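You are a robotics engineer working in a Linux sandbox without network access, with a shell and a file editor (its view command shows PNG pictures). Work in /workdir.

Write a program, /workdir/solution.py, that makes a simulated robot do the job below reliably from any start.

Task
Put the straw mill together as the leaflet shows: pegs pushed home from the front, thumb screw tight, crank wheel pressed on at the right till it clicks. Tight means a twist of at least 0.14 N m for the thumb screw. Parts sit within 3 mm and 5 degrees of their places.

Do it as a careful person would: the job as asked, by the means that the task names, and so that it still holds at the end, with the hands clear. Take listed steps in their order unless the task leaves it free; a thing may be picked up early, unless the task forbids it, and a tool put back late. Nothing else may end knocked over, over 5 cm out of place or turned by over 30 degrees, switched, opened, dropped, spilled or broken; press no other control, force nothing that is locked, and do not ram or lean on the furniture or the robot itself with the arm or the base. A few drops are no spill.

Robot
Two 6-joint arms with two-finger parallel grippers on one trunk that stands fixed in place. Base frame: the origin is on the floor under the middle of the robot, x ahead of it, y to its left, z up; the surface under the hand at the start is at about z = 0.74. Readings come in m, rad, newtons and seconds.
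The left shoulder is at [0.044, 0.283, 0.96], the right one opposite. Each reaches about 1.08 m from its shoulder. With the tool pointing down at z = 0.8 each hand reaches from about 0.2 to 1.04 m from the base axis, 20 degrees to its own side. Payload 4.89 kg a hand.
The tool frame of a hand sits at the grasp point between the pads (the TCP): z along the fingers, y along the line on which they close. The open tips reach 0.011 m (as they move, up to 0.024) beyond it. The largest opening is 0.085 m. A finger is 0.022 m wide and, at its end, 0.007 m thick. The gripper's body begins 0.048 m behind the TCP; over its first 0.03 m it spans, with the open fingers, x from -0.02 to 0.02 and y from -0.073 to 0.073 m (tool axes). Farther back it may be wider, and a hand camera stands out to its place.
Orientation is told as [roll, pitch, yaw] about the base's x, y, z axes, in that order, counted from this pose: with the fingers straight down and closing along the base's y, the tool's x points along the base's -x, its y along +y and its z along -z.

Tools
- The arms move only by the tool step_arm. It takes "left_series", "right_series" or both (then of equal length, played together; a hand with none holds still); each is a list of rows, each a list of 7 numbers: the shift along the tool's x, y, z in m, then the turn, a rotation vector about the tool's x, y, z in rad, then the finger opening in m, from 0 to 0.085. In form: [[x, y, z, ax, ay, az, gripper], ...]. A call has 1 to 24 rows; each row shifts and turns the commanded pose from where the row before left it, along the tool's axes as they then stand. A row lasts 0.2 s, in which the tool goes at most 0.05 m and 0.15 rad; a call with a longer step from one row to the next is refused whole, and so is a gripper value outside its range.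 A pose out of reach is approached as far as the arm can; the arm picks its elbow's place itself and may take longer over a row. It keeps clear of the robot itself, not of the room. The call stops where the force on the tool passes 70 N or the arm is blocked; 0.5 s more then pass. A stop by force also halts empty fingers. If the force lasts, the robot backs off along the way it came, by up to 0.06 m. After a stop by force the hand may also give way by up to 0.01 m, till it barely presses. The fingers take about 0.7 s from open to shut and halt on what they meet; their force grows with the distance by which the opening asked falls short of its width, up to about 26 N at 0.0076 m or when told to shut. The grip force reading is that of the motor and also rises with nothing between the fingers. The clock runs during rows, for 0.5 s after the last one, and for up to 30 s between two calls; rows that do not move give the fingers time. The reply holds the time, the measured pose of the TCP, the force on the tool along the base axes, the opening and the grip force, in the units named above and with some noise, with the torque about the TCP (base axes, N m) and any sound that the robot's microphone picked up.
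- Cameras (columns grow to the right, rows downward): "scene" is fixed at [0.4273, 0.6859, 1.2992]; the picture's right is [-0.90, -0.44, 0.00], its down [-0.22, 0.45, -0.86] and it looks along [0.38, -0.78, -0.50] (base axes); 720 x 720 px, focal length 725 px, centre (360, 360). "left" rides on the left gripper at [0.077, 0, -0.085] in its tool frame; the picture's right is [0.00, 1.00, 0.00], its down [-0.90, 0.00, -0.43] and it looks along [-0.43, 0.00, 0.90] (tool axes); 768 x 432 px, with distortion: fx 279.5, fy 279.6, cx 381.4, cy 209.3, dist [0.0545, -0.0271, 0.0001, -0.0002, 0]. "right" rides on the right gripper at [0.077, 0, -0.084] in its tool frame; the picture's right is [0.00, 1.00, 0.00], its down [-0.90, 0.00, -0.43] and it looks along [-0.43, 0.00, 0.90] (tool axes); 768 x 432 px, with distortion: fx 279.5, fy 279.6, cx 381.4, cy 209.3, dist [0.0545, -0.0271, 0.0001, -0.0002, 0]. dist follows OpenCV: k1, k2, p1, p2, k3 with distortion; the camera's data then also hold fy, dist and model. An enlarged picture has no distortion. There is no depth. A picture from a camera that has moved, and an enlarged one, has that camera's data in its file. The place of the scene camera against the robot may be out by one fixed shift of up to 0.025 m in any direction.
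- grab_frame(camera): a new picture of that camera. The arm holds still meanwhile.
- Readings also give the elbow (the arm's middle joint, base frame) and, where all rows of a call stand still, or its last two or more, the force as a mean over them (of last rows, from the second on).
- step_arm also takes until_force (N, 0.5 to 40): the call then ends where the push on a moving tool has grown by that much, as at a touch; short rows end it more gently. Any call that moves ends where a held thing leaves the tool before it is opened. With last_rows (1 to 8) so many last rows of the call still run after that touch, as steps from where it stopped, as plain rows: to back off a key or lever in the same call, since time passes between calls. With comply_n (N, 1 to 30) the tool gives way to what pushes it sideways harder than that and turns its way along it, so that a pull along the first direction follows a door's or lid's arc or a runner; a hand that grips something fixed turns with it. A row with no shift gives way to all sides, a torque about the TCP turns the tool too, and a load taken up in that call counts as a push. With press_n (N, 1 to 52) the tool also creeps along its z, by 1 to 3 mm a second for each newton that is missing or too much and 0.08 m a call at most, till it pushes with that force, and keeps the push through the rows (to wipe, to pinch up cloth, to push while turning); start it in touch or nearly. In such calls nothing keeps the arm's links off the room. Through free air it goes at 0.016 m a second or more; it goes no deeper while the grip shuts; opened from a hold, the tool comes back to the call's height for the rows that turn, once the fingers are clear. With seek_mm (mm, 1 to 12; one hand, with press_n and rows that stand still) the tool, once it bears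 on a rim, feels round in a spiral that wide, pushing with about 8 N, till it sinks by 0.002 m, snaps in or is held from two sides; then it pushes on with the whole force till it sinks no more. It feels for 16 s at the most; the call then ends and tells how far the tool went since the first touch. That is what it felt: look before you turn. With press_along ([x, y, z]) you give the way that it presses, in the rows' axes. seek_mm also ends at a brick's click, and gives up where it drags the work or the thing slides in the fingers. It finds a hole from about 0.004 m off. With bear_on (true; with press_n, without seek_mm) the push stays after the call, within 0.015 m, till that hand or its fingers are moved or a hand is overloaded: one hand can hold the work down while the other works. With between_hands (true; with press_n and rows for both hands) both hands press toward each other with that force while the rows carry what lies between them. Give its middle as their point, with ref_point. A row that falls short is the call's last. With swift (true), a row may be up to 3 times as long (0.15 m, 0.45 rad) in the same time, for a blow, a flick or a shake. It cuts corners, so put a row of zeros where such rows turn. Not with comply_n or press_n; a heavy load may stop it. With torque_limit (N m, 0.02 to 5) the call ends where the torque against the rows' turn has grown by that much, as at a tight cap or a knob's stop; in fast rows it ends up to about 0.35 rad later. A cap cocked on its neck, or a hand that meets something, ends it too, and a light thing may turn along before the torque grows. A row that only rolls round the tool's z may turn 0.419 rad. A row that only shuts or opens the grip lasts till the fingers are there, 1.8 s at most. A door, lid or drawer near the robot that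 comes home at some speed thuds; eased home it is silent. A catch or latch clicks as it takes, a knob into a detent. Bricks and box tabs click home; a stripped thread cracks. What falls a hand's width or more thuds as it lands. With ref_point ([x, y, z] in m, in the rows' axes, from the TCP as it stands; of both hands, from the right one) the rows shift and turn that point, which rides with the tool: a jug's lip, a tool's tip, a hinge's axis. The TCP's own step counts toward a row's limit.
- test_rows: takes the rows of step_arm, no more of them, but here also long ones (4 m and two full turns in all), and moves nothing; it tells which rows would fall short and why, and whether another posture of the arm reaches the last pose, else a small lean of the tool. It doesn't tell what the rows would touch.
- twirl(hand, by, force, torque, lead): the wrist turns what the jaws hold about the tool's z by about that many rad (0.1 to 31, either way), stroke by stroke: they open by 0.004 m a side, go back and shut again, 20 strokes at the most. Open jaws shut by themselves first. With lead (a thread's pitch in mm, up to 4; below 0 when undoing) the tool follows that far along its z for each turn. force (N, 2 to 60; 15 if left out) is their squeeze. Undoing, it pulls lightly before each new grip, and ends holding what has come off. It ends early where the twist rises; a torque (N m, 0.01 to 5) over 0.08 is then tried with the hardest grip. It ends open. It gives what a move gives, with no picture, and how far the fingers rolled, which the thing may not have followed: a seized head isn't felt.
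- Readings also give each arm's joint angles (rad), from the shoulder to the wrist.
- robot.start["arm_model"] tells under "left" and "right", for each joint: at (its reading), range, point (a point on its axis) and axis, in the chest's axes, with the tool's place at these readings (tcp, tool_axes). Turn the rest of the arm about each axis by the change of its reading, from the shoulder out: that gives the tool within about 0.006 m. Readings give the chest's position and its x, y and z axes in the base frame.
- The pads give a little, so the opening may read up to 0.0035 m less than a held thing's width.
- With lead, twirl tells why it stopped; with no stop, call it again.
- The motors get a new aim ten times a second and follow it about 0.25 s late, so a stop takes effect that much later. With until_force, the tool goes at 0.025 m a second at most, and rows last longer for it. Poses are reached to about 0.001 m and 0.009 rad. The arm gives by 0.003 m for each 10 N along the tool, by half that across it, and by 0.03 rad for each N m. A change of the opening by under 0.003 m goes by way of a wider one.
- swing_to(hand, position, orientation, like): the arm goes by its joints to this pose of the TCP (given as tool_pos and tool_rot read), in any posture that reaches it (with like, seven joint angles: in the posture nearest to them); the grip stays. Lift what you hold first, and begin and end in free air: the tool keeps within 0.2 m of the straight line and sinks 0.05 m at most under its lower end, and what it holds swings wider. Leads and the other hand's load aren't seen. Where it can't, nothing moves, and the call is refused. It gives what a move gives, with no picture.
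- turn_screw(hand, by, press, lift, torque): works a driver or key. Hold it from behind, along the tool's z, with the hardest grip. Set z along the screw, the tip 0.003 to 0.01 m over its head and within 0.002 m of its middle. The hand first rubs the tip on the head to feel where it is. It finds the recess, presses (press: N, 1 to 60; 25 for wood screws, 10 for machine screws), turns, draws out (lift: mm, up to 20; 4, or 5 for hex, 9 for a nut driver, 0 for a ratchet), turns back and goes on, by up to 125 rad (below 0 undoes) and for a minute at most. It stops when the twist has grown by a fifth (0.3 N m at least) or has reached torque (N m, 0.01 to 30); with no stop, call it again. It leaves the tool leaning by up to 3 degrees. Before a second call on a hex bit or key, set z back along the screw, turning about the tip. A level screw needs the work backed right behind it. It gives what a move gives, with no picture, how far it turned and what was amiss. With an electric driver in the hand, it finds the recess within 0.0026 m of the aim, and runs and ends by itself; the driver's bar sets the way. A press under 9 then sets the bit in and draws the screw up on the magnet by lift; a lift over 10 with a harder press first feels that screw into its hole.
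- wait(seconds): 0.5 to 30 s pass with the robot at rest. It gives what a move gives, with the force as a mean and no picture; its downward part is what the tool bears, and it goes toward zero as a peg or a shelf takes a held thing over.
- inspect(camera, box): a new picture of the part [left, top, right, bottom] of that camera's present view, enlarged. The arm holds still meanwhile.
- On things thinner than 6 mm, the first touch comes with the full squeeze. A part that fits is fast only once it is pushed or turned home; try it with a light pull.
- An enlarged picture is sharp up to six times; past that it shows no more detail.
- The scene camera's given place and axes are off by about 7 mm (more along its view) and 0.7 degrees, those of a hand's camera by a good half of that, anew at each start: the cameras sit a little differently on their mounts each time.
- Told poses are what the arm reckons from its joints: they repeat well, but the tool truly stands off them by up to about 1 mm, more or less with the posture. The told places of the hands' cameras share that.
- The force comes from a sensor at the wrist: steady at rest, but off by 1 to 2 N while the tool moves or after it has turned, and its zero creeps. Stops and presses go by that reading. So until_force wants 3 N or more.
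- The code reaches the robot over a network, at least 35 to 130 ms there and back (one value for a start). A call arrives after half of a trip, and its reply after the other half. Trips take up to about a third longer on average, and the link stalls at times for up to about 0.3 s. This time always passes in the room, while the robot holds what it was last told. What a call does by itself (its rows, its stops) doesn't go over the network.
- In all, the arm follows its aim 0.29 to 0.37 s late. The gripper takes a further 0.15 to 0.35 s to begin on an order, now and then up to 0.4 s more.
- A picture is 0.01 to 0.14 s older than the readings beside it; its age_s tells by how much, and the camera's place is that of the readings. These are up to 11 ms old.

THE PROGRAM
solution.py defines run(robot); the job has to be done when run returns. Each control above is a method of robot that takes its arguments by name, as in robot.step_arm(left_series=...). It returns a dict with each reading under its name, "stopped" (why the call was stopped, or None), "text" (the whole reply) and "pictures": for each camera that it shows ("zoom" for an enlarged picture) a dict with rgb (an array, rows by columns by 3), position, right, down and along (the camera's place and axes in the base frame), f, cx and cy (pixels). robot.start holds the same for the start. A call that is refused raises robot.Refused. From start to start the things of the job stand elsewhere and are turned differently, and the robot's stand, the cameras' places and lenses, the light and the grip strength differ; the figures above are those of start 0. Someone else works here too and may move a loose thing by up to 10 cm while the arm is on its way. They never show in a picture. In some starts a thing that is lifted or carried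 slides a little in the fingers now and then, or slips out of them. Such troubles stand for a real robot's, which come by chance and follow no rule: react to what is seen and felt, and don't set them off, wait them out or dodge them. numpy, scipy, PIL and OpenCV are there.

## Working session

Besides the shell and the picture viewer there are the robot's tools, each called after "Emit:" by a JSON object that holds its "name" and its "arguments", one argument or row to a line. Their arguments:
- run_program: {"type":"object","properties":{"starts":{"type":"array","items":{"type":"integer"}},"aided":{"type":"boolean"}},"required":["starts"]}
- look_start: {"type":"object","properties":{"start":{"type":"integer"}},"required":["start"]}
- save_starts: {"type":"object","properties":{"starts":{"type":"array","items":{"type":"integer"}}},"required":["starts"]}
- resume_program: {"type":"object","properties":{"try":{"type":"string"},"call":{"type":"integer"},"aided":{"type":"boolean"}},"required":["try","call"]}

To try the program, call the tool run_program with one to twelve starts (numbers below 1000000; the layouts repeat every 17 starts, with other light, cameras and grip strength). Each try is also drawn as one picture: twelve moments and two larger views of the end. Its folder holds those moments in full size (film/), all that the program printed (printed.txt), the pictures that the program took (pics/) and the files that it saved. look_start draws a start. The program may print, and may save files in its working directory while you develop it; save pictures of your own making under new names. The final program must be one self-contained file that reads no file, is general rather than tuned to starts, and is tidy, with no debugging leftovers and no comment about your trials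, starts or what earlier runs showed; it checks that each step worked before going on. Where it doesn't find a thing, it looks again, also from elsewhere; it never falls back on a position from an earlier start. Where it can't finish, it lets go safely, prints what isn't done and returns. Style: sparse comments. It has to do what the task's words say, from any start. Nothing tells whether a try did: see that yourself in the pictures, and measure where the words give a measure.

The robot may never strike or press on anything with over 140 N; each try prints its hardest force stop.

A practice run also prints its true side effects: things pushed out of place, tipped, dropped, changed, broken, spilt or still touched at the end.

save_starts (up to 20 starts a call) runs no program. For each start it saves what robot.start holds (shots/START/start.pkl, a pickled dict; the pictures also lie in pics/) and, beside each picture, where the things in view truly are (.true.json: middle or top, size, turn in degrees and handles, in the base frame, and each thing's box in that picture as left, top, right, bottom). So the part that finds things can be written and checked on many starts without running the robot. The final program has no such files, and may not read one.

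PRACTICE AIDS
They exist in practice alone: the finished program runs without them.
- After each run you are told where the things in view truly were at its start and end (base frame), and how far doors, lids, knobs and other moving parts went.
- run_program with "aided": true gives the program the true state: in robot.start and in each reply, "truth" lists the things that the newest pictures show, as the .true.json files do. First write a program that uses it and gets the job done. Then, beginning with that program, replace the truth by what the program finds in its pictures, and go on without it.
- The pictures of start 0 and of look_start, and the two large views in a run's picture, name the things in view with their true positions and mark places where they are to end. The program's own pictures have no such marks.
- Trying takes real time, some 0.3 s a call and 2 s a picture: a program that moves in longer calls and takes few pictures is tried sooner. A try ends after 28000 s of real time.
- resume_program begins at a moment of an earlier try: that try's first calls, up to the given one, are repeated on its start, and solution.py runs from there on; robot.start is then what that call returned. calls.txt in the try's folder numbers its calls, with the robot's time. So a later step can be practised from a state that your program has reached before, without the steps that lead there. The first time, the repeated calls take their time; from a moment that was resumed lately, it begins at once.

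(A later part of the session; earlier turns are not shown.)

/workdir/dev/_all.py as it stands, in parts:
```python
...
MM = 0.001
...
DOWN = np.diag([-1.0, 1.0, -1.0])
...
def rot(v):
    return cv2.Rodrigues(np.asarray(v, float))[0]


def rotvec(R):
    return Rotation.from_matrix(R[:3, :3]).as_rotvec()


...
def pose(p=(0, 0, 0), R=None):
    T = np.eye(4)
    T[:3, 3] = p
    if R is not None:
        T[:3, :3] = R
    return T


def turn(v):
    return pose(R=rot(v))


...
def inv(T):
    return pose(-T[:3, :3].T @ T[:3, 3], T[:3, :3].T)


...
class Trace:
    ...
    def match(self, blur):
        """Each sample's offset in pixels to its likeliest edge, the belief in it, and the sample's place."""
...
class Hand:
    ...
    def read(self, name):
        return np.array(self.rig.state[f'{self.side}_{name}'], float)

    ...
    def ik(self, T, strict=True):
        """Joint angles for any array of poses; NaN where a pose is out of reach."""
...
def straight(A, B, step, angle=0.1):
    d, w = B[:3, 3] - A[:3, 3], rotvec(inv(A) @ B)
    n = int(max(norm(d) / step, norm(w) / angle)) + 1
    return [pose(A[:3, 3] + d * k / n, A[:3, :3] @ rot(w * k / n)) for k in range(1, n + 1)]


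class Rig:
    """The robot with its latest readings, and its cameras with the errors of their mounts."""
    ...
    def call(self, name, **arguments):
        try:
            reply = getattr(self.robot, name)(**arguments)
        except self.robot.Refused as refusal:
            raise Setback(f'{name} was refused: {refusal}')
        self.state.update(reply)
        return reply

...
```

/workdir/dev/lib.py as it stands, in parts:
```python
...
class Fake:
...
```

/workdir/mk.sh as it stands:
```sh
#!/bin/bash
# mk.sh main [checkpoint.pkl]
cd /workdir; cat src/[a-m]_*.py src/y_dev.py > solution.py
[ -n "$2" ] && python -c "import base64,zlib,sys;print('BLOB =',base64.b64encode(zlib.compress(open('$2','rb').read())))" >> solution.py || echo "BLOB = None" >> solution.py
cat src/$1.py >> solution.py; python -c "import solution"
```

View /workdir/views/a.png

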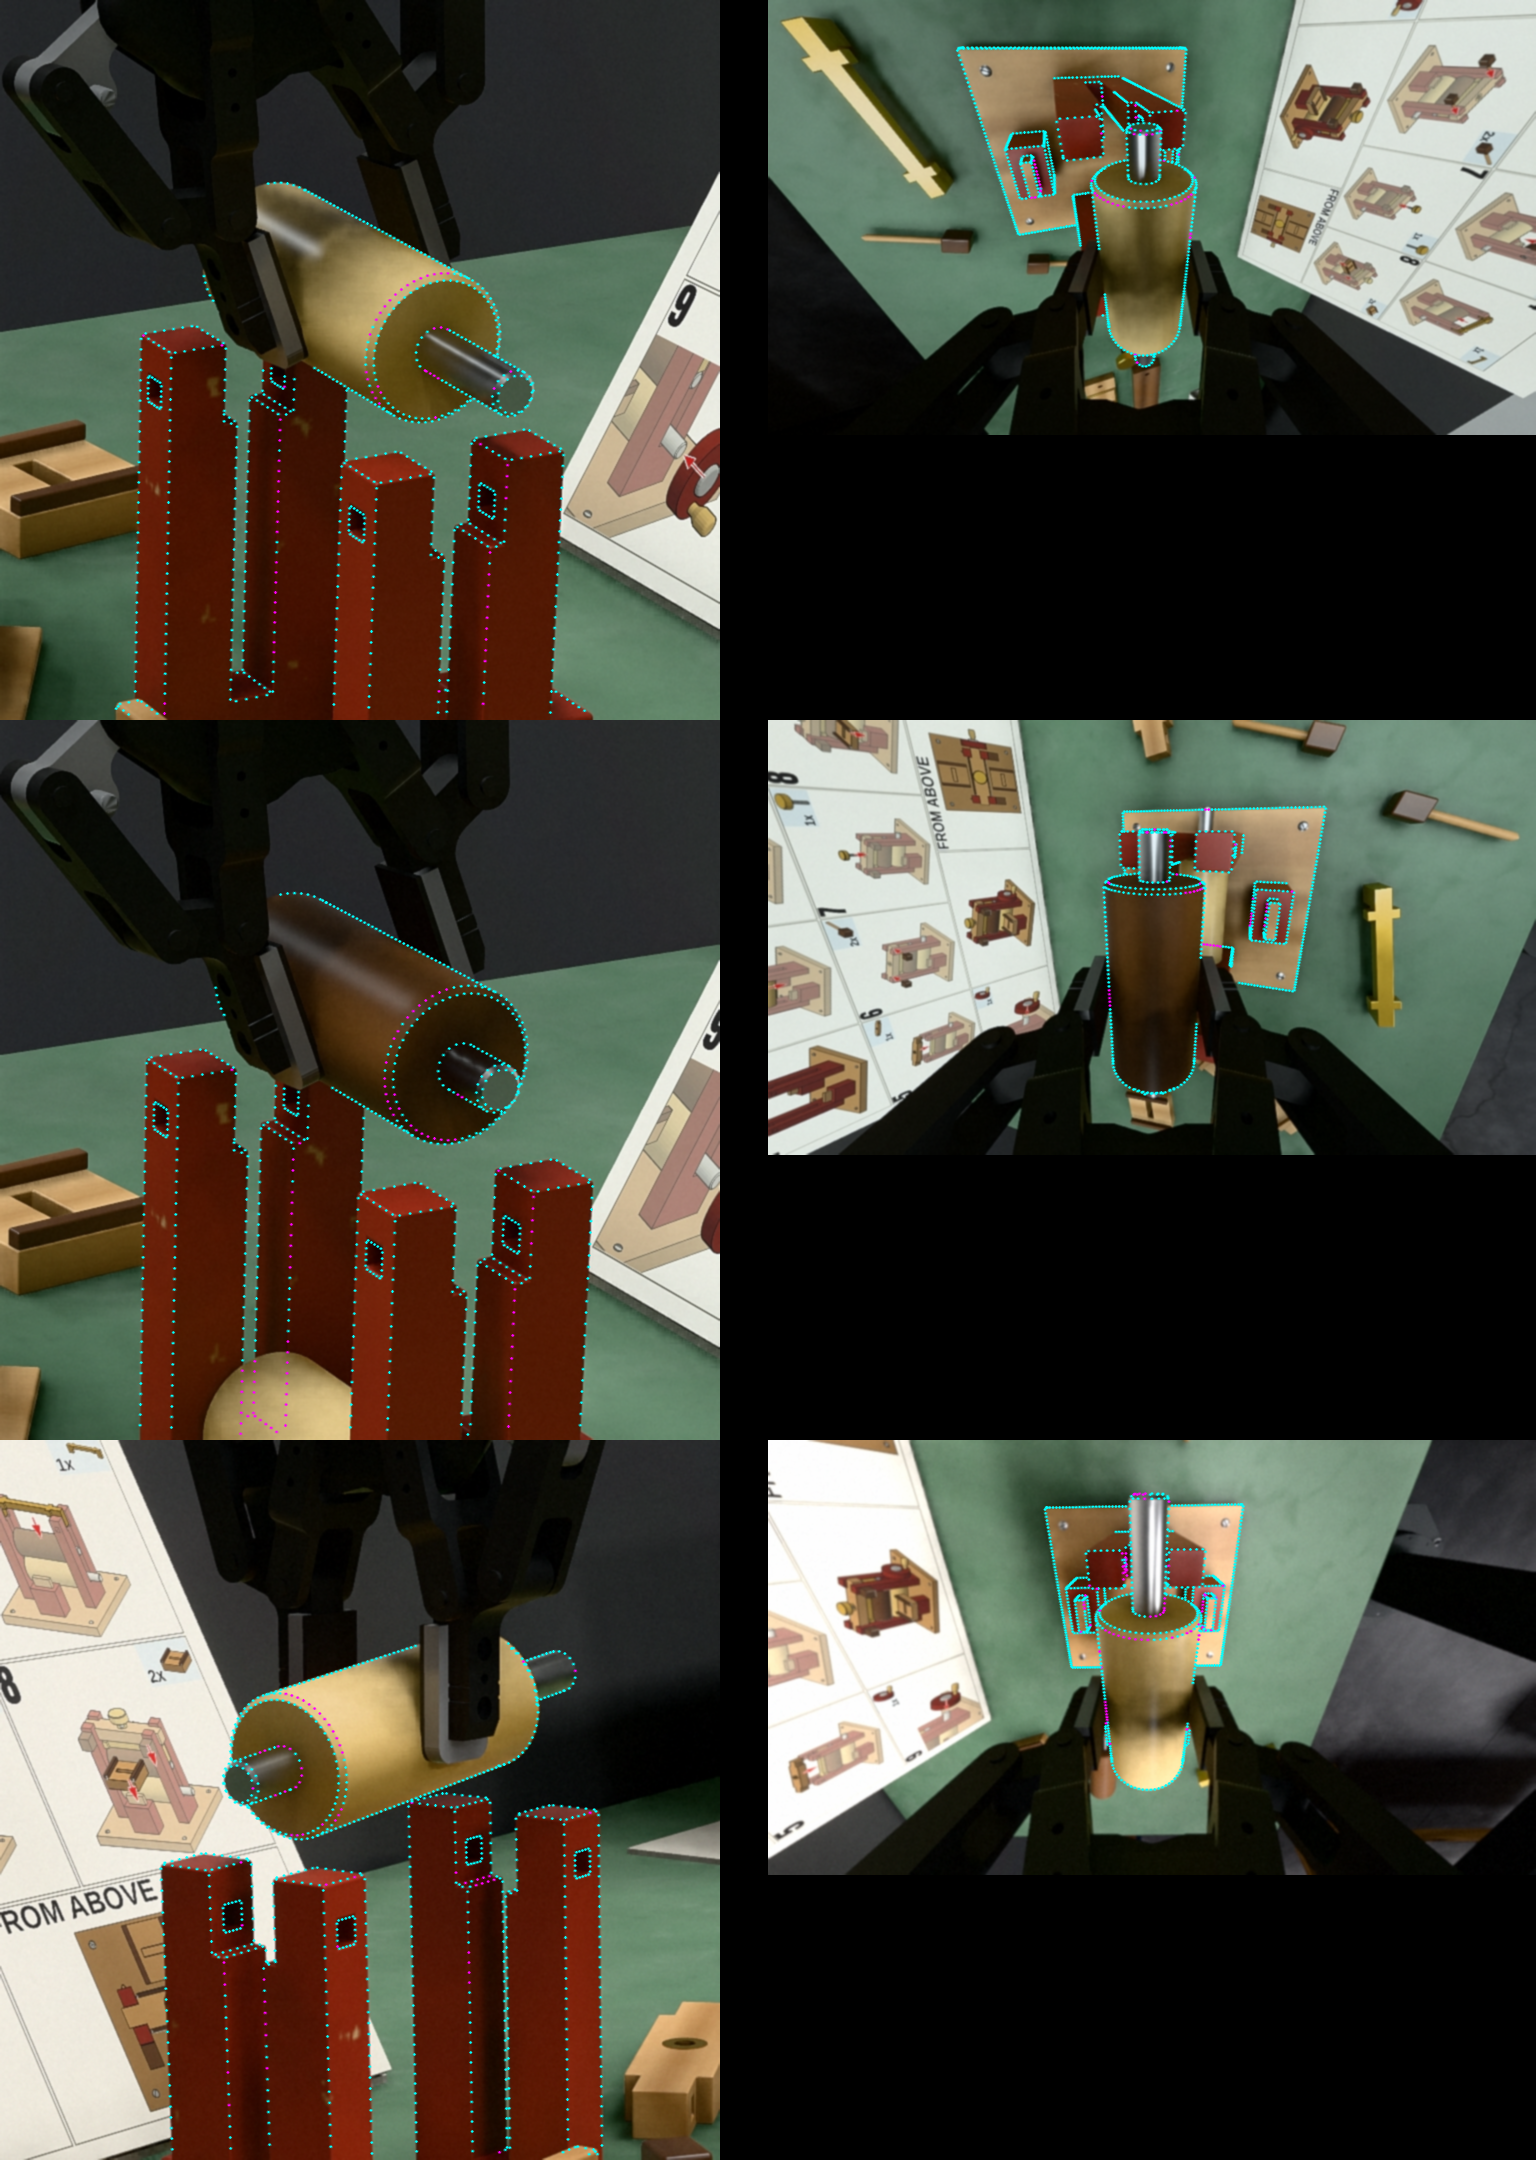

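```bash
cd /workdir && python - <<'E'
import re
t=open('runs/010_start8/replies.txt').read().split('\n\n')
print(t[61]); print(t[82])
for i in list(range(56,65))+list(range(78,90)):
    b=t[i]
    if 'inspect' in b.split('\n')[0]: continue
    print(b.split('\n')[0], *[l for l in b.split('\n') if re.match(r'(left_tool_pos|left_tool_rot|left_ft|clock)',l)])
E
sed -n 58,64p runs/010_start8/calls.txt | cut -c1-300
```

```text
[62] step_arm {'left_series': 16, 'until_force': 8}
clock: 134.5
left_tool_pos: [0.885, -0.0277, 0.8087]
left_tool_rot: [0.312, -0.121, -1.607]
left_ft_force: [-0.5, 0.5, -2.0]
left_moment: [-0.06, -0.06, -0.01]
left_width: 0.04
left_gripper_force: 29.8
left_joint angles: [0.351, 1.14, 0.0, 0.778, 2.25, 1.557, -1.236]
left_elbow: [0.4201, 0.2811, 1.1381]
right_tool_pos: [0.4998, -0.4201, 1.0786]
right_tool_rot: [0.007, 0.005, -0.004]
right_ft_force: [-0.3, 0.0, 0.4]
right_moment: [-0.01, -0.05, 0.01]
right_width: 0.0852
right_gripper_force: 0.1
right_joint angles: [-0.312, -0.159, 0.0, 1.88, 1.712, 1.566, -0.309]
right_elbow: [-0.002, -0.3929, 1.3799]
left joints allow a turn about the tool's z of: [1.745, -4.189]
chest position: [-0.0001, 0.0001, 0.9599]
chest axes: [[1.0, 0.0, -0.0001], [0.0, 1.0, 0.0], [0.0001, 0.0, 1.0]]
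[83] step_arm {'left_series': 18, 'until_force': 8}
clock: 170.6
left_tool_pos: [0.8846, -0.0283, 0.8741]
left_tool_rot: [-0.314, 0.129, 1.536]
left_ft_force: [0.1, 0.3, -2.3]
left_moment: [-0.02, -0.02, -0.02]
left_width: 0.04
left_gripper_force: 29.9
left_joint angles: [0.349, 1.072, 0.0, 0.744, 2.154, 1.55, 1.909]
left_elbow: [0.4079, 0.2859, 1.164]
right_tool_pos: [0.4999, -0.4201, 1.0785]
right_tool_rot: [0.007, 0.005, -0.004]
right_ft_force: [0.1, 0.1, 0.6]
right_moment: [-0.03, -0.02, 0.03]
right_width: 0.0852
right_gripper_force: 0.1
right_joint angles: [-0.312, -0.159, 0.0, 1.88, 1.712, 1.566, -0.309]
right_elbow: [-0.002, -0.3929, 1.3799]
left joints allow a turn about the tool's z of: [4.887, -1.047]
chest position: [-0.0001, 0.0001, 0.9599]
chest axes: [[1.0, 0.0, -0.0001], [0.0, 1.0, 0.0], [0.0001, 0.0, 1.0]]
stopped in row 8 (left hand): the force on the tool changed by as much as was asked; the commanded pose now lies on the row's line, as far along as the tool got
[57] step_arm {'left_series': 5} clock: 122.3 left_tool_pos: [0.8855, -0.027, 0.9323] left_tool_rot: [0.312, -0.121, -1.607] left_ft_force: [0.9, 0.3, -1.7]
[60] step_arm {'left_series': 17, 'until_force': 8} clock: 126.8 left_tool_pos: [0.8846, -0.0282, 0.8903] left_tool_rot: [0.312, -0.121, -1.607] left_ft_force: [0.2, 0.1, -1.8]
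[61] step_arm {'left_series': 16, 'until_force': 8} clock: 130.6 left_tool_pos: [0.885, -0.0283, 0.8498] left_tool_rot: [0.312, -0.121, -1.607] left_ft_force: [0.1, -0.1, -2.1]
[62] step_arm {'left_series': 16, 'until_force': 8} clock: 134.5 left_tool_pos: [0.885, -0.0277, 0.8087] left_tool_rot: [0.312, -0.121, -1.607] left_ft_force: [-0.5, 0.5, -2.0]
[63] step_arm {'left_series': 3} clock: 136.2 left_tool_pos: [0.8847, -0.0288, 0.8085] left_tool_rot: [0.314, -0.115, -1.602] left_ft_force: [-0.4, 0.4, -0.3]
[64] step_arm {'left_series': 16} clock: 140.1 left_tool_pos: [0.8846, -0.0268, 0.9526] left_tool_rot: [0.314, -0.115, -1.602] left_ft_force: [-0.3, -0.2, -0.2]
[79] step_arm {'left_series': 5} clock: 163.8 left_tool_pos: [0.8855, -0.0279, 0.934] left_tool_rot: [-0.318, 0.129, 1.527] left_ft_force: [0.6, 0.0, -1.2]
[82] step_arm {'left_series': 18, 'until_force': 8} clock: 168.4 left_tool_pos: [0.8838, -0.029, 0.8892] left_tool_rot: [-0.316, 0.129, 1.536] left_ft_force: [-0.2, 0.0, -2.0]
[83] step_arm {'left_series': 18, 'until_force': 8} clock: 170.6 left_tool_pos: [0.8846, -0.0283, 0.8741] left_tool_rot: [-0.314, 0.129, 1.536] left_ft_force: [0.1, 0.3, -2.3]
[84] step_arm {'left_series': 2} clock: 171.7 left_tool_pos: [0.8847, -0.0281, 0.8787] left_tool_rot: [-0.317, 0.129, 1.536] left_ft_force: [4.8, 0.6, -4.6]
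[87] step_arm {'left_series': 14, 'until_force': 8} clock: 175.5 left_tool_pos: [0.8847, -0.0278, 0.8471] left_tool_rot: [-0.314, 0.126, 1.534] left_ft_force: [4.2, -0.7, 2.9]
[88] step_arm {'left_series': 3} clock: 177.6 left_tool_pos: [0.8847, -0.0278, 0.8471] left_tool_rot: [-0.314, 0.124, 1.534] left_ft_force: [-0.7, -0.4, 1.0]
[89] step_arm {'left_series': 11} clock: 180.5 left_tool_pos: [0.8847, -0.0267, 0.9506] left_tool_rot: [-0.314, 0.124, 1.525] left_ft_force: [-0.2, -0.7, -0.1]
58 122.3 s inspect
59 122.4 s inspect
60 126.8 s step_arm
61 130.6 s step_arm
62 134.5 s step_arm
63 136.2 s step_arm
64 140.1 s step_arm
```

```bash
cd /workdir && cat > src/probe6.py <<'E'

def run(robot):
    rig = Rig(robot)
    rec = []
    rng = np.random.default_rng(0)
    for hand in rig.hands:
        aim = [hand.T]
        def go(T, step, still=1, tag='', **kw):
            rows, last = [], aim[0]
            for P in straight(aim[0], T, step) + [T] * still:
                s, last = inv(last) @ P, P
                rows.append([float(v) for v in (*s[:3, 3], *rotvec(s), 0.085)])
            for part in np.array_split(np.array(rows), -(-len(rows) // 24)):
                rig.call('step_arm', **{f'{hand.side}_series': part.tolist()}, **kw)
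            aim[0] = T
            rec.append((hand.side, tag, T, hand.T, hand.q, hand.force, rig.state['clock']))
        base = pose(hand.shoulder + hand.mirror * [0.8, 0.12, 0.08], rot(np.array([0, -0.25, 0])) @ rot(Z * 1.5) @ DOWN)
        go(base, 0.02, tag='base')
        go(base, 0.02, 2, tag='still')
        for axis in (X, Y, Z):
            for d in (5, 5, -0.5, -0.5, -0.5, -0.5, -0.5, -0.5, -0.5, -1.5, -5):
                go(pose(axis * d * MM) @ aim[0], 0.003, tag='t')
        for axis in (X, Y, Z):
            for d in (20, -4, -4, -4, -4, -4, -4, -4, 8):
                go(aim[0] @ turn(axis * d * MM), 0.003, tag='r')
        for k in range(4):
            go(pose(Z * -0.03) @ aim[0], 0.0025, 0, tag='down', until_force=8)
            go(aim[0], 0.02, 1, tag='still')
            go(pose(Z * 0.03) @ aim[0] @ turn(rng.normal(size=3) * 0.1), 0.01, tag='up')
            go(aim[0], 0.02, 1, tag='still')
        go(hand.home, 0.03, tag='home')
    pickle.dump((robot.start, rec), open('rec.pkl', 'wb'))
E
./mk.sh probe6
```

```text
(no output)
```

Emit:
{"name": "run_program", "arguments": {
  "starts": [0,5]
}}

```text
start 0: the program ran to its end; ended at 227 s after 158 calls; force stops 0; side effects: none; picture: runs/011_start0/film.png
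truly, at the start (base frame, m): long pale roller middle [0.915, 0.178, 0.765], turned 81.0 degrees; short dark roller middle [0.995, 0.167, 0.765], turned 71.0 degrees; brass saddle middle [0.795, 0.348, 0.753], turned 6.0 degrees; beech bridge middle [0.97, -0.178, 0.749], turned -105.0 degrees; locking peg middle [0.748, -0.169, 0.749], turned -120.0 degrees; straw guide middle [0.673, 0.018, 0.75], turned 63.0 degrees; locking peg middle [0.748, -0.262, 0.749], turned -79.0 degrees; straw guide middle [0.708, 0.216, 0.75], turned 54.0 degrees; thumb screw middle [0.854, -0.309, 0.762], turned 88.0 degrees; crank wheel middle [0.745, -0.356, 0.76], turned 71.0 degrees; screw block middle [0.82, -0.35, 0.752], turned -90.0 degrees
truly, at the end (base frame, m): long pale roller middle [0.915, 0.178, 0.765], turned 81.0 degrees; short dark roller middle [0.995, 0.167, 0.765], turned 71.0 degrees; brass saddle middle [0.795, 0.348, 0.753], turned 6.0 degrees; beech bridge middle [0.97, -0.178, 0.749], turned -105.0 degrees; locking peg middle [0.748, -0.169, 0.749], turned -120.0 degrees; straw guide middle [0.673, 0.018, 0.75], turned 63.0 degrees; locking peg middle [0.748, -0.262, 0.749], turned -79.0 degrees; straw guide middle [0.708, 0.216, 0.75], turned 54.0 degrees; thumb screw middle [0.854, -0.309, 0.762], turned 88.0 degrees; crank wheel middle [0.745, -0.356, 0.76], turned 71.0 degrees; beaded caul middle [0.71, -0.605, 0.747], turned -90.0 degrees

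start 5: the program ran to its end; ended at 221 s after 158 calls; force stops 0; side effects: none; picture: runs/011_start5/film.png
truly, at the start (base frame, m): long pale roller middle [0.824, 0.121, 0.765], turned 89.0 degrees; short dark roller middle [0.904, 0.12, 0.765], turned 79.0 degrees; brass saddle middle [0.704, 0.134, 0.753], turned 27.0 degrees; beech bridge middle [0.93, -0.424, 0.749], turned 115.0 degrees; locking peg middle [0.835, -0.288, 0.749], turned 52.0 degrees; straw guide middle [1.01, 0.108, 0.75], turned -71.0 degrees; locking peg middle [0.698, -0.339, 0.749], turned -96.0 degrees; straw guide middle [0.682, 0.232, 0.75], turned 129.0 degrees; thumb screw middle [0.817, -0.416, 0.762], turned 45.0 degrees; crank wheel middle [0.712, -0.408, 0.76], turned -118.0 degrees; screw block middle [0.82, -0.448, 0.752], turned -111.0 degrees
truly, at the end (base frame, m): long pale roller middle [0.824, 0.121, 0.765], turned 89.0 degrees; short dark roller middle [0.904, 0.12, 0.765], turned 79.0 degrees; brass saddle middle [0.704, 0.134, 0.753], turned 27.0 degrees; beech bridge middle [0.93, -0.424, 0.749], turned 115.0 degrees; locking peg middle [0.835, -0.288, 0.749], turned 52.0 degrees; straw guide middle [1.01, 0.108, 0.75], turned -71.0 degrees; locking peg middle [0.698, -0.339, 0.749], turned -96.0 degrees; straw guide middle [0.682, 0.232, 0.75], turned 129.0 degrees; thumb screw middle [0.817, -0.416, 0.762], turned 45.0 degrees; crank wheel middle [0.712, -0.408, 0.76], turned -118.0 degrees
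```

```bash
cd /workdir/dev && cat > r2.py <<'E'
from lib import *
np.set_printoptions(precision=1,floatmode='fixed',sign=' ')
start,rec=pickle.load(open(f'/workdir/runs/011_start0/rec.pkl','rb'))
rig=Rig(Fake(start)); last=None
for side,tag,A,T,q,f,c in rec:
    if side!='right': continue
    h=rig.hands[side=='left']
    qa,qt=h.ik(A,False),h.ik(T,False)
    print(tag[:2],(T-A)[:3,3]*1000, 'dq',None if last is None else ((qa-last)*1000).round().astype(int),'err',(qt-qa)*1000)
    last=qa
for s in (0,5):
  start,rec=pickle.load(open(f'/workdir/runs/011_start{s}/rec.pkl','rb')); rig=Rig(Fake(start))
  for h in rig.hands:
    E=np.array([h.ik(T,False)-h.ik(A,False) for side,tag,A,T,q,f,c in rec if side==h.side])*1000
    print(s,h.side,E.min(0),E.max(0))
E
python r2.py
```

```text
ba [ 0.4  0.4  0.1] dq None err [ 1.3  1.2 -2.1 -0.4  2.6 -0.1]
st [ 0.3  0.4  0.2] dq [ 0  0  0  0  0  0] err [ 1.3 -0.1  0.6  3.0  2.7 -0.1]
t [ 0.3  0.5 -0.3] dq [  0  13 -22  -9   0   0] err [ 1.4  1.2 -1.0  0.7  2.6 -0.0]
t [-0.4 -0.3  0.0] dq [  0  14 -23  -9   0   0] err [ 0.3 -1.2  2.2  1.5  2.3 -1.1]
t [ 0.1 -0.3  0.2] dq [ 0 -1  2  1  0  0] err [ 0.4 -0.9  2.0  3.6  2.4 -1.0]
t [ 0.2  0.9  0.2] dq [ 0 -1  2  1  0  0] err [ 2.0 -0.1  0.7  3.0  2.8  0.5]
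t [-0.1  0.3  0.1] dq [ 0 -1  2  1  0  0] err [ 1.2 -1.2  2.7  4.0  2.6 -0.3]
t [ 0.3  0.4  0.0] dq [ 0 -1  2  1  0  0] err [ 1.3 -0.0  1.0  3.5  2.7 -0.1]
t [-0.0  0.6  0.1] dq [ 0 -1  2  1  0  0] err [ 1.6 -0.8  2.0  3.7  2.7  0.1]
t [ 0.6  0.6  0.0] dq [ 0 -1  2  1  0  0] err [ 1.6  0.9 -0.5  2.9  2.8  0.1]
t [ 0.1  0.2 -0.1] dq [ 0 -1  2  1  0  0] err [ 1.0 -0.6  2.2  4.1  2.6 -0.4]
t [ 0.2  0.7  0.0] dq [ 0 -4  7  3  0  0] err [ 1.7 -0.1  1.2  3.6  2.8  0.3]
t [-0.2  0.9 -0.2] dq [  0 -13  22   9   0   0] err [ 2.0 -1.0  3.2  4.7  2.9  0.5]
t [-0.4  0.8 -0.1] dq [ 7  2 -4 -1  2  7] err [ 1.9 -1.6  3.9  4.8  2.8  0.4]
t [-0.2  0.7 -0.1] dq [ 7  2 -4 -1  2  7] err [ 1.7 -1.1  3.1  4.4  2.8  0.3]
t [ 0.4  0.4 -0.1] dq [-1  0  0  0  0 -1] err [ 1.3  0.3  0.7  3.5  2.7 -0.1]
t [ 0.4  1.0  0.0] dq [-1  0  0  0  0 -1] err [ 2.1  0.6  0.0  3.0  2.9  0.7]
t [ 0.4  1.5  0.0] dq [-1  0  0  0  0 -1] err [ 2.8  0.8 -0.4  2.9  3.1  1.3]
t [-0.3  0.5  0.0] dq [-1  0  0  0  0 -1] err [ 1.5 -1.5  3.5  4.4  2.7  0.0]
t [-0.3  1.0  0.0] dq [-1  0  0  0  0 -1] err [ 2.1 -1.3  3.1  4.3  2.9  0.7]
t [-0.0  0.5 -0.1] dq [-1  0  0  0  0 -1] err [ 1.5 -0.7  2.4  4.1  2.7  0.0]
t [-0.0  1.0 -0.1] dq [-1  0  0  0  0 -1] err [ 2.1 -0.5  2.0  4.0  2.9  0.7]
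t [-0.6  0.6 -0.1] dq [-2 -1  1  0 -1 -2] err [ 1.6 -2.2  5.0  5.2  2.8  0.1]
t [-0.2  0.5 -0.2] dq [-7 -2  4  1 -2 -7] err [ 1.4 -1.2  3.5  4.8  2.7  0.0]
t [-0.4  0.3 -0.2] dq [  0  -2 -10 -12   0   0] err [ 1.1 -0.9  2.1  1.7  2.5 -0.3]
t [ 0.1  0.4 -0.4] dq [  0  -2 -10 -12   0   0] err [ 1.3 -0.4  2.7  4.8  2.7 -0.1]
t [-0.0  0.4  0.0] dq [ 0  0  1  1  0  0] err [ 1.3 -0.8  2.3  4.0  2.7 -0.1]
t [-0.4  0.4 -0.6] dq [ 0  0  1  1  0  0] err [ 1.3 -1.7  5.3  6.1  2.7 -0.1]
t [-0.4  0.4 -0.1] dq [ 0  0  1  1  0  0] err [ 1.3 -1.9  4.3  4.9  2.7 -0.1]
t [-0.4  0.4 -0.5] dq [ 0  0  1  1  0  0] err [ 1.3 -1.7  5.1  5.9  2.7 -0.1]
t [-0.4  0.4  0.0] dq [ 0  0  1  1  0  0] err [ 1.3 -1.9  4.1  4.7  2.7 -0.1]
t [-0.4  0.5 -0.5] dq [ 0  0  1  1  0  0] err [ 1.4 -1.7  5.0  5.8  2.7  0.0]
t [-0.4  0.5 -0.0] dq [ 0  0  1  1  0  0] err [ 1.4 -1.8  4.0  4.7  2.7  0.0]
t [-0.2  0.5 -0.8] dq [ 0  0  3  4  0  0] err [ 1.4 -1.0  4.7  6.2  2.7  0.0]
t [-0.1  0.5 -0.3] dq [  0   2  10  12   0   0] err [ 1.4 -0.9  3.3  4.8  2.7  0.0]
r [-0.3  0.5 -0.4] dq [  0 -10  24  34   1   0] err [ 0.8 -1.1  3.5  4.0  0.6 -0.1]
r [-0.3  0.5 -0.4] dq [ 0  2 -5 -7  0  0] err [ 0.9 -3.0  8.3 10.8  0.8 -0.1]
r [-0.3  0.6 -0.4] dq [ 0  2 -5 -7  0  0] err [ 2.5  0.1  1.1  1.4  5.8  0.2]
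r [-0.2  0.5 -0.4] dq [ 0  2 -5 -7  0  0] err [-0.5 -1.0  2.9  2.7 -3.7 -0.4]
r [-0.0  0.5 -0.0] dq [ 0  2 -5 -7  0  0] err [ 0.8  0.5 -0.9 -0.9  0.5 -0.2]
r [-0.2  0.5 -0.4] dq [ 0  2 -5 -7  0  0] err [ 1.1 -0.8  2.9  3.7  1.6 -0.1]
r [-0.2  0.5 -0.4] dq [ 0  2 -5 -7  0  0] err [ 1.2 -2.8  7.8 10.6  1.8  0.0]
r [-0.1  0.5 -0.4] dq [ 0  2 -5 -7  0  0] err [ 0.1  1.1 -1.7 -2.9 -1.7 -0.3]
r [-0.1  0.5 -0.3] dq [ 0 -4 10 14  0  0] err [ 1.1 -0.5  2.3  3.3  1.6 -0.1]
r [-0.2  0.8 -0.3] dq [ 7  3 -5 -3 22  6] err [ 1.7 -0.6  2.4  3.3  2.4  4.5]
r [-0.2  0.8 -0.3] dq [-1 -1  1  1 -4 -1] err [ 3.0  0.0  1.3  2.6  6.7  5.8]
r [-0.2  0.6 -0.3] dq [-1 -1  1  1 -4 -1] err [ 1.5  0.8 -1.2 -1.8  2.4  6.3]
r [-0.2  0.7 -0.3] dq [-1 -1  1  1 -4 -1] err [ 2.9  1.4 -2.3 -2.5  6.8  7.7]
r [-0.2  0.5 -0.2] dq [-1 -1  1  1 -4 -1] err [-0.2 -1.4  3.6  3.9 -2.7 -1.3]
r [-0.2  0.5 -0.2] dq [-1 -1  1  1 -4 -1] err [ 1.1 -0.8  2.5  3.2  1.6 -0.1]
r [-0.2  0.5 -0.2] dq [-1 -1  1  1 -4 -1] err [ 2.4 -0.3  1.5  2.5  5.9  1.2]
r [-0.2  0.4 -0.2] dq [-1 -1  1  1 -4 -1] err [ 1.0  1.6 -3.6 -5.4  1.6  1.7]
r [-0.2  0.5 -0.2] dq [ 3  1 -2 -1  9  3] err [ 1.1 -0.8  2.5  3.2  1.6 -0.1]
r [-0.2  0.5 -0.2] dq [  0   0   0   0   0  20] err [-0.5  0.8 -1.9 -4.0 -3.6 -2.9]
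r [-0.2  0.5 -0.2] dq [ 0  0  0  0  0 -4] err [-0.5  0.8 -1.9 -4.0 -3.6  1.1]
r [-0.2  0.5 -0.2] dq [ 0  0  0  0  0 -4] err [-0.5  0.8 -1.9 -4.0 -3.6  5.1]
r [-0.2  0.5 -0.1] dq [ 0  0  0  0  0 -4] err [ 1.8 -0.6  1.9  2.8  4.0  1.4]
r [-0.2  0.5 -0.2] dq [ 0  0  0  0  0 -4] err [ 1.8 -0.6  2.1  3.1  4.0  5.4]
r [-0.2  0.5 -0.2] dq [ 0  0  0  0  0 -4] err [ 1.1 -0.8  2.5  3.2  1.6 -0.1]
r [-0.2  0.5 -0.2] dq [ 0  0  0  0  0 -4] err [ 1.1 -0.8  2.5  3.2  1.6  3.9]
r [-0.2  0.5 -0.1] dq [ 0  0  0  0  0 -4] err [ 0.4 -1.6  3.9  4.8 -0.8 -1.5]
r [-0.2  0.5 -0.1] dq [ 0  0  0  0  0  8] err [ 1.1 -0.9  2.3  3.0  1.6 -0.1]
do [-0.5  1.1  0.1] dq [  0  13  56  69   0   0] err [ 1.9 -1.4  2.7  2.8  1.8  0.7]
st [-0.6  1.1 -0.0] dq [ 0  0  0  0  0  0] err [ 1.9 -1.6  3.3  3.2  1.8  0.7]
up [-0.9  1.2  0.4] dq [ -4 -21 -37 -44 -13  60] err [ 1.8 -3.4  5.8  5.4  0.9  4.3]
st [-1.0  1.2  0.4] dq [ 0  0  0  0  0  0] err [ 1.8 -3.7  6.2  5.6  0.9  4.3]
do [-0.8  1.2  0.4] dq [  0  14  55  69   0   0] err [ 1.8 -3.0  5.2  5.2  0.9  4.3]
st [-0.8  1.2  0.5] dq [ 0  0  0  0  0  0] err [ 1.8 -3.1  5.0  5.0  0.9  4.3]
up [-1.2  1.0  0.5] dq [-17 -27 -24 -36 -56  20] err [ 0.5 -3.3  4.4  1.4 -2.3  0.7]
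st [-1.1  1.1  0.4] dq [ 0  0  0  0  0  0] err [ 0.6 -3.0  4.1  1.4 -2.2  0.9]
do [-0.4  1.4  0.2] dq [  0  15  53  68   0   0] err [ 1.1 -0.9  1.3  0.7 -2.1  1.3]
st [-0.4  1.4  0.2] dq [ 0  0  0  0  0  0] err [ 1.1 -0.9  1.3  0.7 -2.1  1.3]
up [-0.6  1.9  0.3] dq [ 37 -50  57 126 122 -34] err [ 2.6 -0.4 -0.9 -2.7  0.6  6.7]
st [-0.7  1.9  0.5] dq [ 0  0  0  0  0  0] err [ 2.6 -0.7 -0.8 -3.0  0.6  6.7]
do [-0.4  2.2  0.6] dq [  0  20  47  67   0   0] err [ 3.0 -0.1 -2.2 -3.7  0.8  7.1]
st [-0.4  2.2  0.7] dq [ 0  0  0  0  0  0] err [ 3.0 -0.2 -2.3 -3.9  0.8  7.1]
up [-0.8  2.0  1.2] dq [ -25   20 -167 -267  -82  -19] err [ 4.1 -1.6 -0.2 -1.1  5.3  6.6]
st [-0.9  2.0  1.2] dq [ 0  0  0  0  0  0] err [ 4.1 -1.9  0.2 -0.9  5.3  6.6]
ho [-0.9  1.8  0.4] dq [-282 -781  771 -288   34 1181] err [ 4.5 -2.4  1.1 -0.7  1.9  1.5]
0 right [-0.5 -3.7 -3.6 -5.4 -3.7 -2.9] [  4.5   1.6   8.3  10.8   6.8   7.7]
0 left [-2.7 -4.5 -5.5 -6.6 -7.9 -7.3] [ 0.9  2.8  8.6  9.3  3.1  4.0]
5 right [-1.3 -5.1 -4.5 -7.6 -2.7 -5.8] [ 4.0  2.4  6.3  7.4  6.1  4.3]
5 left [-3.2 -7.6 -5.8 -7.1 -7.3 -5.1] [  0.8   2.2  13.1  16.3   4.2   5.6]
```

```bash
cd /workdir/dev && cat > r3.py <<'E'
from lib import *
np.set_printoptions(precision=1,floatmode='fixed',sign=' ')
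for s in (0,5):
  start,rec=pickle.load(open(f'/workdir/runs/011_start{s}/rec.pkl','rb'))
  for sd in ('right','left'):
    R=[r for r in rec if r[0]==sd]
    P=np.array([r[3][:3,3] for r in R if r[1]=='t'])*1000
    best=max((np.mean([abs(np.exp(2j*np.pi*(P@rot(Z*np.radians(a)))[:,k]/g).mean()) for k in (0,1)]),a,g) for a in np.arange(0,90,.5) for g in np.arange(.7,1.3,.01))
    print(s,sd,best)
    B=R[0][2]
    if s==5 or sd=='left': print(' '.join(f'{r[1][:1]}{(r[3]-r[2])[:3,3]*1000}' for r in R if r[1] in('down','up','base','home')), 'mean',np.mean([(r[3]-r[2])[:3,3]*1000 for r in R if r[1]=='t'],0))
    if s==5 and sd=='right':
        print(' '.join(f'{(r[3]-B)[:3,3]*1000}' for r in R if r[1]=='t'))
        print(' '.join(f'{rotvec(inv(B)@r[3])*1000}' for r in R if r[1]=='r'))
E
python r3.py
```

```text
0 right (np.float64(0.6371702573239595), np.float64(19.0), np.float64(1.2800000000000005))
0 left (np.float64(0.6746004653530442), np.float64(28.0), np.float64(1.1400000000000003))
b[ 0.1  0.6  0.0] d[-0.9  0.8 -0.2] u[-1.0  1.3  0.4] d[-0.7  0.6  0.4] u[-0.1  0.7  0.3] d[-0.4  0.9  0.3] u[-0.4  0.2  0.8] d[-0.6  1.0  1.1] u[-1.1  0.1  1.1] h[-0.9  1.4  0.9] mean [-0.2  0.5 -0.2]
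5 right (np.float64(0.49690055465662963), np.float64(38.0), np.float64(0.9300000000000002))
b[-0.4  0.4 -0.2] d[-0.6  1.0  0.1] u[-0.7  0.9 -0.3] d[-0.8  0.9  0.3] u[-0.7  0.8  0.1] d[-0.5  1.4  0.6] u[-0.4  1.8  1.1] d[-0.5  1.7  0.5] u[-0.7  1.4  1.1] h[-0.8  1.9  0.4] mean [-0.2  0.2 -0.0]
[ 4.9  0.2  0.1] [10.2 -0.1  0.3] [10.2 -0.1  0.4] [ 8.9  0.1  0.0] [ 8.9  0.0  0.0] [ 7.8  0.2  0.2] [ 7.8  0.1  0.2] [ 6.8  0.5  0.1] [ 6.8  0.5  0.0] [ 5.0  0.7  0.3] [ 0.8  0.5 -0.3] [ 0.3  4.7 -0.2] [-0.3 10.6 -0.1] [-0.3 10.6  0.0] [-0.4  9.0 -0.1] [-0.5  9.0 -0.1] [ 0.1  8.2  0.1] [ 0.1  8.3  0.1] [-0.9  7.7  0.0] [-0.2  6.7 -0.1] [-0.4  5.4  0.0] [-0.5  0.5 -0.1] [-0.9  0.5  4.7] [-0.8  0.3  9.4] [-0.8  0.3  9.4] [-0.5 -0.4  8.6] [-0.6 -0.2  8.8] [-0.4 -0.2  7.7] [-0.4 -0.2  7.8] [-0.4  0.0  6.6] [-0.4  0.0  6.6] [-0.6 -0.2  4.6] [-0.5 -0.2 -0.2]
[15.5 -0.5 -3.8] [15.5 -0.5 -3.8] [15.5 -0.5 -3.8] [ 7.5 -1.4 -3.6] [ 7.5 -1.4 -3.6] [-1.5 -2.4 -3.3] [-1.5 -2.4 -3.3] [-8.5  2.5 -4.5] [-1.5 -2.4 -3.3] [  1.6  18.2   0.7] [  1.6  18.2   0.7] [-3.3 11.2  1.5] [-3.3 11.2  1.5] [ 3.5  4.1 -6.0] [-1.5 -2.4 -3.3] [-1.5 -2.4 -3.3] [-1.5 -2.4 -3.3] [-1.5 -2.4 -3.3] [-1.2  0.8 13.4] [-1.2  0.8 13.4] [-1.2  0.8 13.4] [-1.3 -1.1  5.6] [-1.3 -1.1  5.6] [-1.5 -2.4 -3.3] [-1.5 -2.4 -3.3] [-1.5 -2.4 -3.3] [-1.5 -2.4 -3.3]
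5 left (np.float64(0.6412952098762055), np.float64(80.5), np.float64(0.76))
b[ 0.2  0.3  0.3] d[-0.3  0.7  0.6] u[-0.8  0.5  0.2] d[-0.4  0.5  0.8] u[-0.0  0.2  0.4] d[-0.1  0.0  0.6] u[-0.3  0.3  1.0] d[-0.8  0.3  0.7] u[-0.6  0.4  0.6] h[-1.2  0.4 -0.3] mean [-0.3  0.5  0.2]
```

```bash
cd /workdir/dev && cat > r3.py <<'E'
from lib import *
np.set_printoptions(precision=1,floatmode='fixed',sign=' ')
for s,sd in ((0,'right'),(5,'right')):
    start,rec=pickle.load(open(f'/workdir/runs/011_start{s}/rec.pkl','rb'))
    R=[r for r in rec if r[0]==sd]
    B=R[0][3]
    print(' '.join(f'{(inv(B)@r[3])[:3,3]*1000}' for r in R if r[1]=='t'))
E
python r3.py
```

```text
[-0.4 -4.6  1.6] [ 0.1 -8.9  2.4] [ 0.1 -9.0  2.2] [-1.1 -8.5  2.1] [-0.4 -7.7  2.0] [-0.5 -7.6  2.1] [-0.7 -6.8  1.8] [-0.7 -6.9  1.9] [-0.2 -6.0  1.7] [-0.6 -4.6  1.3] [-0.5  0.7  0.1] [-5.3  1.2 -0.0] [-10.2   1.3   0.0] [-9.5  0.7  0.2] [-9.6  0.7  0.1] [-9.6  0.7  0.1] [-8.0  1.3 -0.1] [-8.0  1.3 -0.1] [-7.1  0.9  0.1] [-7.1  0.9  0.1] [-5.1  1.4 -0.1] [-0.1  0.7  0.1] [ 0.1 -0.4 -4.8] [-0.1 -2.1 -9.3] [-0.1 -1.9 -9.2] [-0.1 -1.3 -8.2] [-0.1 -1.3 -8.2] [-0.1 -1.1 -7.4] [-0.1 -1.1 -7.4] [-0.1 -0.8 -6.4] [-0.1 -0.8 -6.4] [-0.1 -0.4 -4.1] [-0.1  0.6  0.3]
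[-0.1 -5.2  1.0] [ -0.2 -10.4   2.1] [ -0.2 -10.4   2.0] [-0.3 -9.1  2.1] [-0.2 -9.1  2.1] [-0.3 -8.0  1.6] [-0.2 -8.0  1.6] [-0.6 -7.0  1.5] [-0.6 -7.0  1.6] [-0.7 -5.3  0.9] [-0.2 -1.1  0.4] [-4.3 -0.4  0.2] [-10.2   0.6  -0.0] [-10.2   0.5  -0.1] [-8.6  0.6 -0.1] [-8.6  0.7 -0.1] [-7.8 -0.0 -0.1] [-7.9 -0.0 -0.1] [-7.3  0.9 -0.3] [-6.3  0.2 -0.0] [-5.0  0.3 -0.2] [-0.1  0.1 -0.1] [-0.2 -0.7 -4.9] [-0.1 -2.0 -9.4] [-0.1 -2.0 -9.4] [ 0.6 -2.1 -8.6] [ 0.4 -2.1 -8.8] [ 0.4 -2.0 -7.7] [ 0.4 -2.0 -7.8] [ 0.3 -1.7 -6.6] [ 0.3 -1.7 -6.6] [ 0.5 -1.0 -4.7] [ 0.6  0.1 -0.0]
```

```bash
cd /workdir/dev && cat > r3.py <<'E'
from lib import *
np.set_printoptions(precision=1,floatmode='fixed',sign=' ')
for dec in (4,5,9):
 for s in (0,5):
  start,rec=pickle.load(open(f'/workdir/runs/011_start{s}/rec.pkl','rb')); rig=Rig(Fake(start))
  for h in rig.hands:
    R=[r for r in rec if r[0]==h.side]
    aim=C=h.T; E=[]
    for r in R:
        step={'base':.02,'still':.02,'t':.003,'r':.003,'down':.0025,'up':.01,'home':.03}[r[1]]
        last=aim
        for P in straight(aim,r[2],step):
            d,last=inv(last)@P,P
            C=C@pose(d[:3,3].round(dec),rot(rotvec(d).round(dec)))
        aim=r[2]; E.append(np.r_[(r[3]-C)[:3,3],rotvec(r[3]@inv(C))]*1000)
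    E=np.array(E); print(dec,s,h.side,E[:35].mean(0),E[:35].std(0),E[-17:-9].mean(0),E[-9:].mean(0))
E
python r3.py
```

```text
4 0 right [ 0.2  0.4  0.1 -3.1 -2.0  1.0] [ 0.3  0.3  0.2  0.0  0.6  0.0] [-0.2  0.3  0.2 -0.2 -1.9 -0.8] [ 0.0  0.5 -0.1  0.1  0.2 -2.1]
4 0 left [-0.0  0.4 -0.0  3.1  3.3 -4.8] [ 0.2  0.2  0.2  0.6  0.0  0.3] [-0.3  0.5  0.1 -0.0  1.5  0.7] [-0.1  0.5  0.6 -1.2  1.9 -2.6]
4 5 right [-0.1 -0.1  0.1  1.5 -1.3  4.5] [ 0.4  0.3  0.2  0.0  0.0  0.0] [-0.0 -0.0 -0.2  0.9  2.5  2.6] [ 0.0  0.1 -0.1  0.9 -0.3  1.2]
4 5 left [-0.2  0.1  0.2  1.7 -0.6 -3.0] [ 0.4  0.2  0.2  0.0  0.0  0.0] [-0.2 -0.1  0.2 -0.8 -2.2 -0.2] [-0.1 -0.1  0.2  1.1 -3.8  0.2]
5 0 right [-0.1  0.5 -0.1 -2.7 -2.3  0.8] [ 0.3  0.3  0.2  0.0  0.6  0.0] [-1.0  1.2  0.4  0.3 -2.0 -1.0] [-0.7  1.9  0.6  0.5  0.2 -2.1]
5 0 left [-0.3  0.6 -0.1  3.5  3.1 -5.0] [ 0.3  0.2  0.2  0.6  0.0  0.3] [-0.8  0.9  0.3  0.5  1.1  0.3] [-0.8  0.8  0.9 -0.8  1.3 -3.1]
5 5 right [-0.3  0.2 -0.0  1.5 -0.8  3.8] [ 0.4  0.3  0.2  0.0  0.0  0.0] [-0.8  0.9  0.1  0.9  3.2  2.0] [-0.7  1.7  0.8  0.9  0.5  0.7]
5 5 left [-0.3  0.4  0.2  1.6 -0.7 -3.2] [ 0.5  0.3  0.2  0.0  0.0  0.0] [-0.5  0.5  0.6 -0.8 -2.4 -0.6] [-0.7  0.3  0.7  1.0 -4.2 -0.3]
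9 0 right [-0.1  0.5 -0.1 -2.7 -2.2  0.8] [ 0.3  0.3  0.2  0.0  0.6  0.0] [-0.9  1.1  0.3  0.3 -1.9 -1.0] [-0.6  1.9  0.6  0.5  0.3 -2.1]
9 0 left [-0.2  0.5 -0.2  3.5  3.2 -5.1] [ 0.3  0.3  0.2  0.6  0.0  0.3] [-0.7  0.9  0.3  0.5  1.2  0.3] [-0.6  0.7  0.8 -0.8  1.4 -3.1]
9 5 right [-0.2  0.2 -0.0  1.5 -0.7  3.8] [ 0.4  0.3  0.2  0.0  0.0  0.0] [-0.7  0.9  0.0  0.9  3.3  2.0] [-0.5  1.6  0.8  0.9  0.6  0.8]
9 5 left [-0.2  0.5  0.2  1.5 -0.7 -3.2] [ 0.5  0.3  0.2  0.0  0.0  0.0] [-0.4  0.5  0.5 -0.9 -2.4 -0.6] [-0.5  0.3  0.6  0.9 -4.2 -0.3]
```

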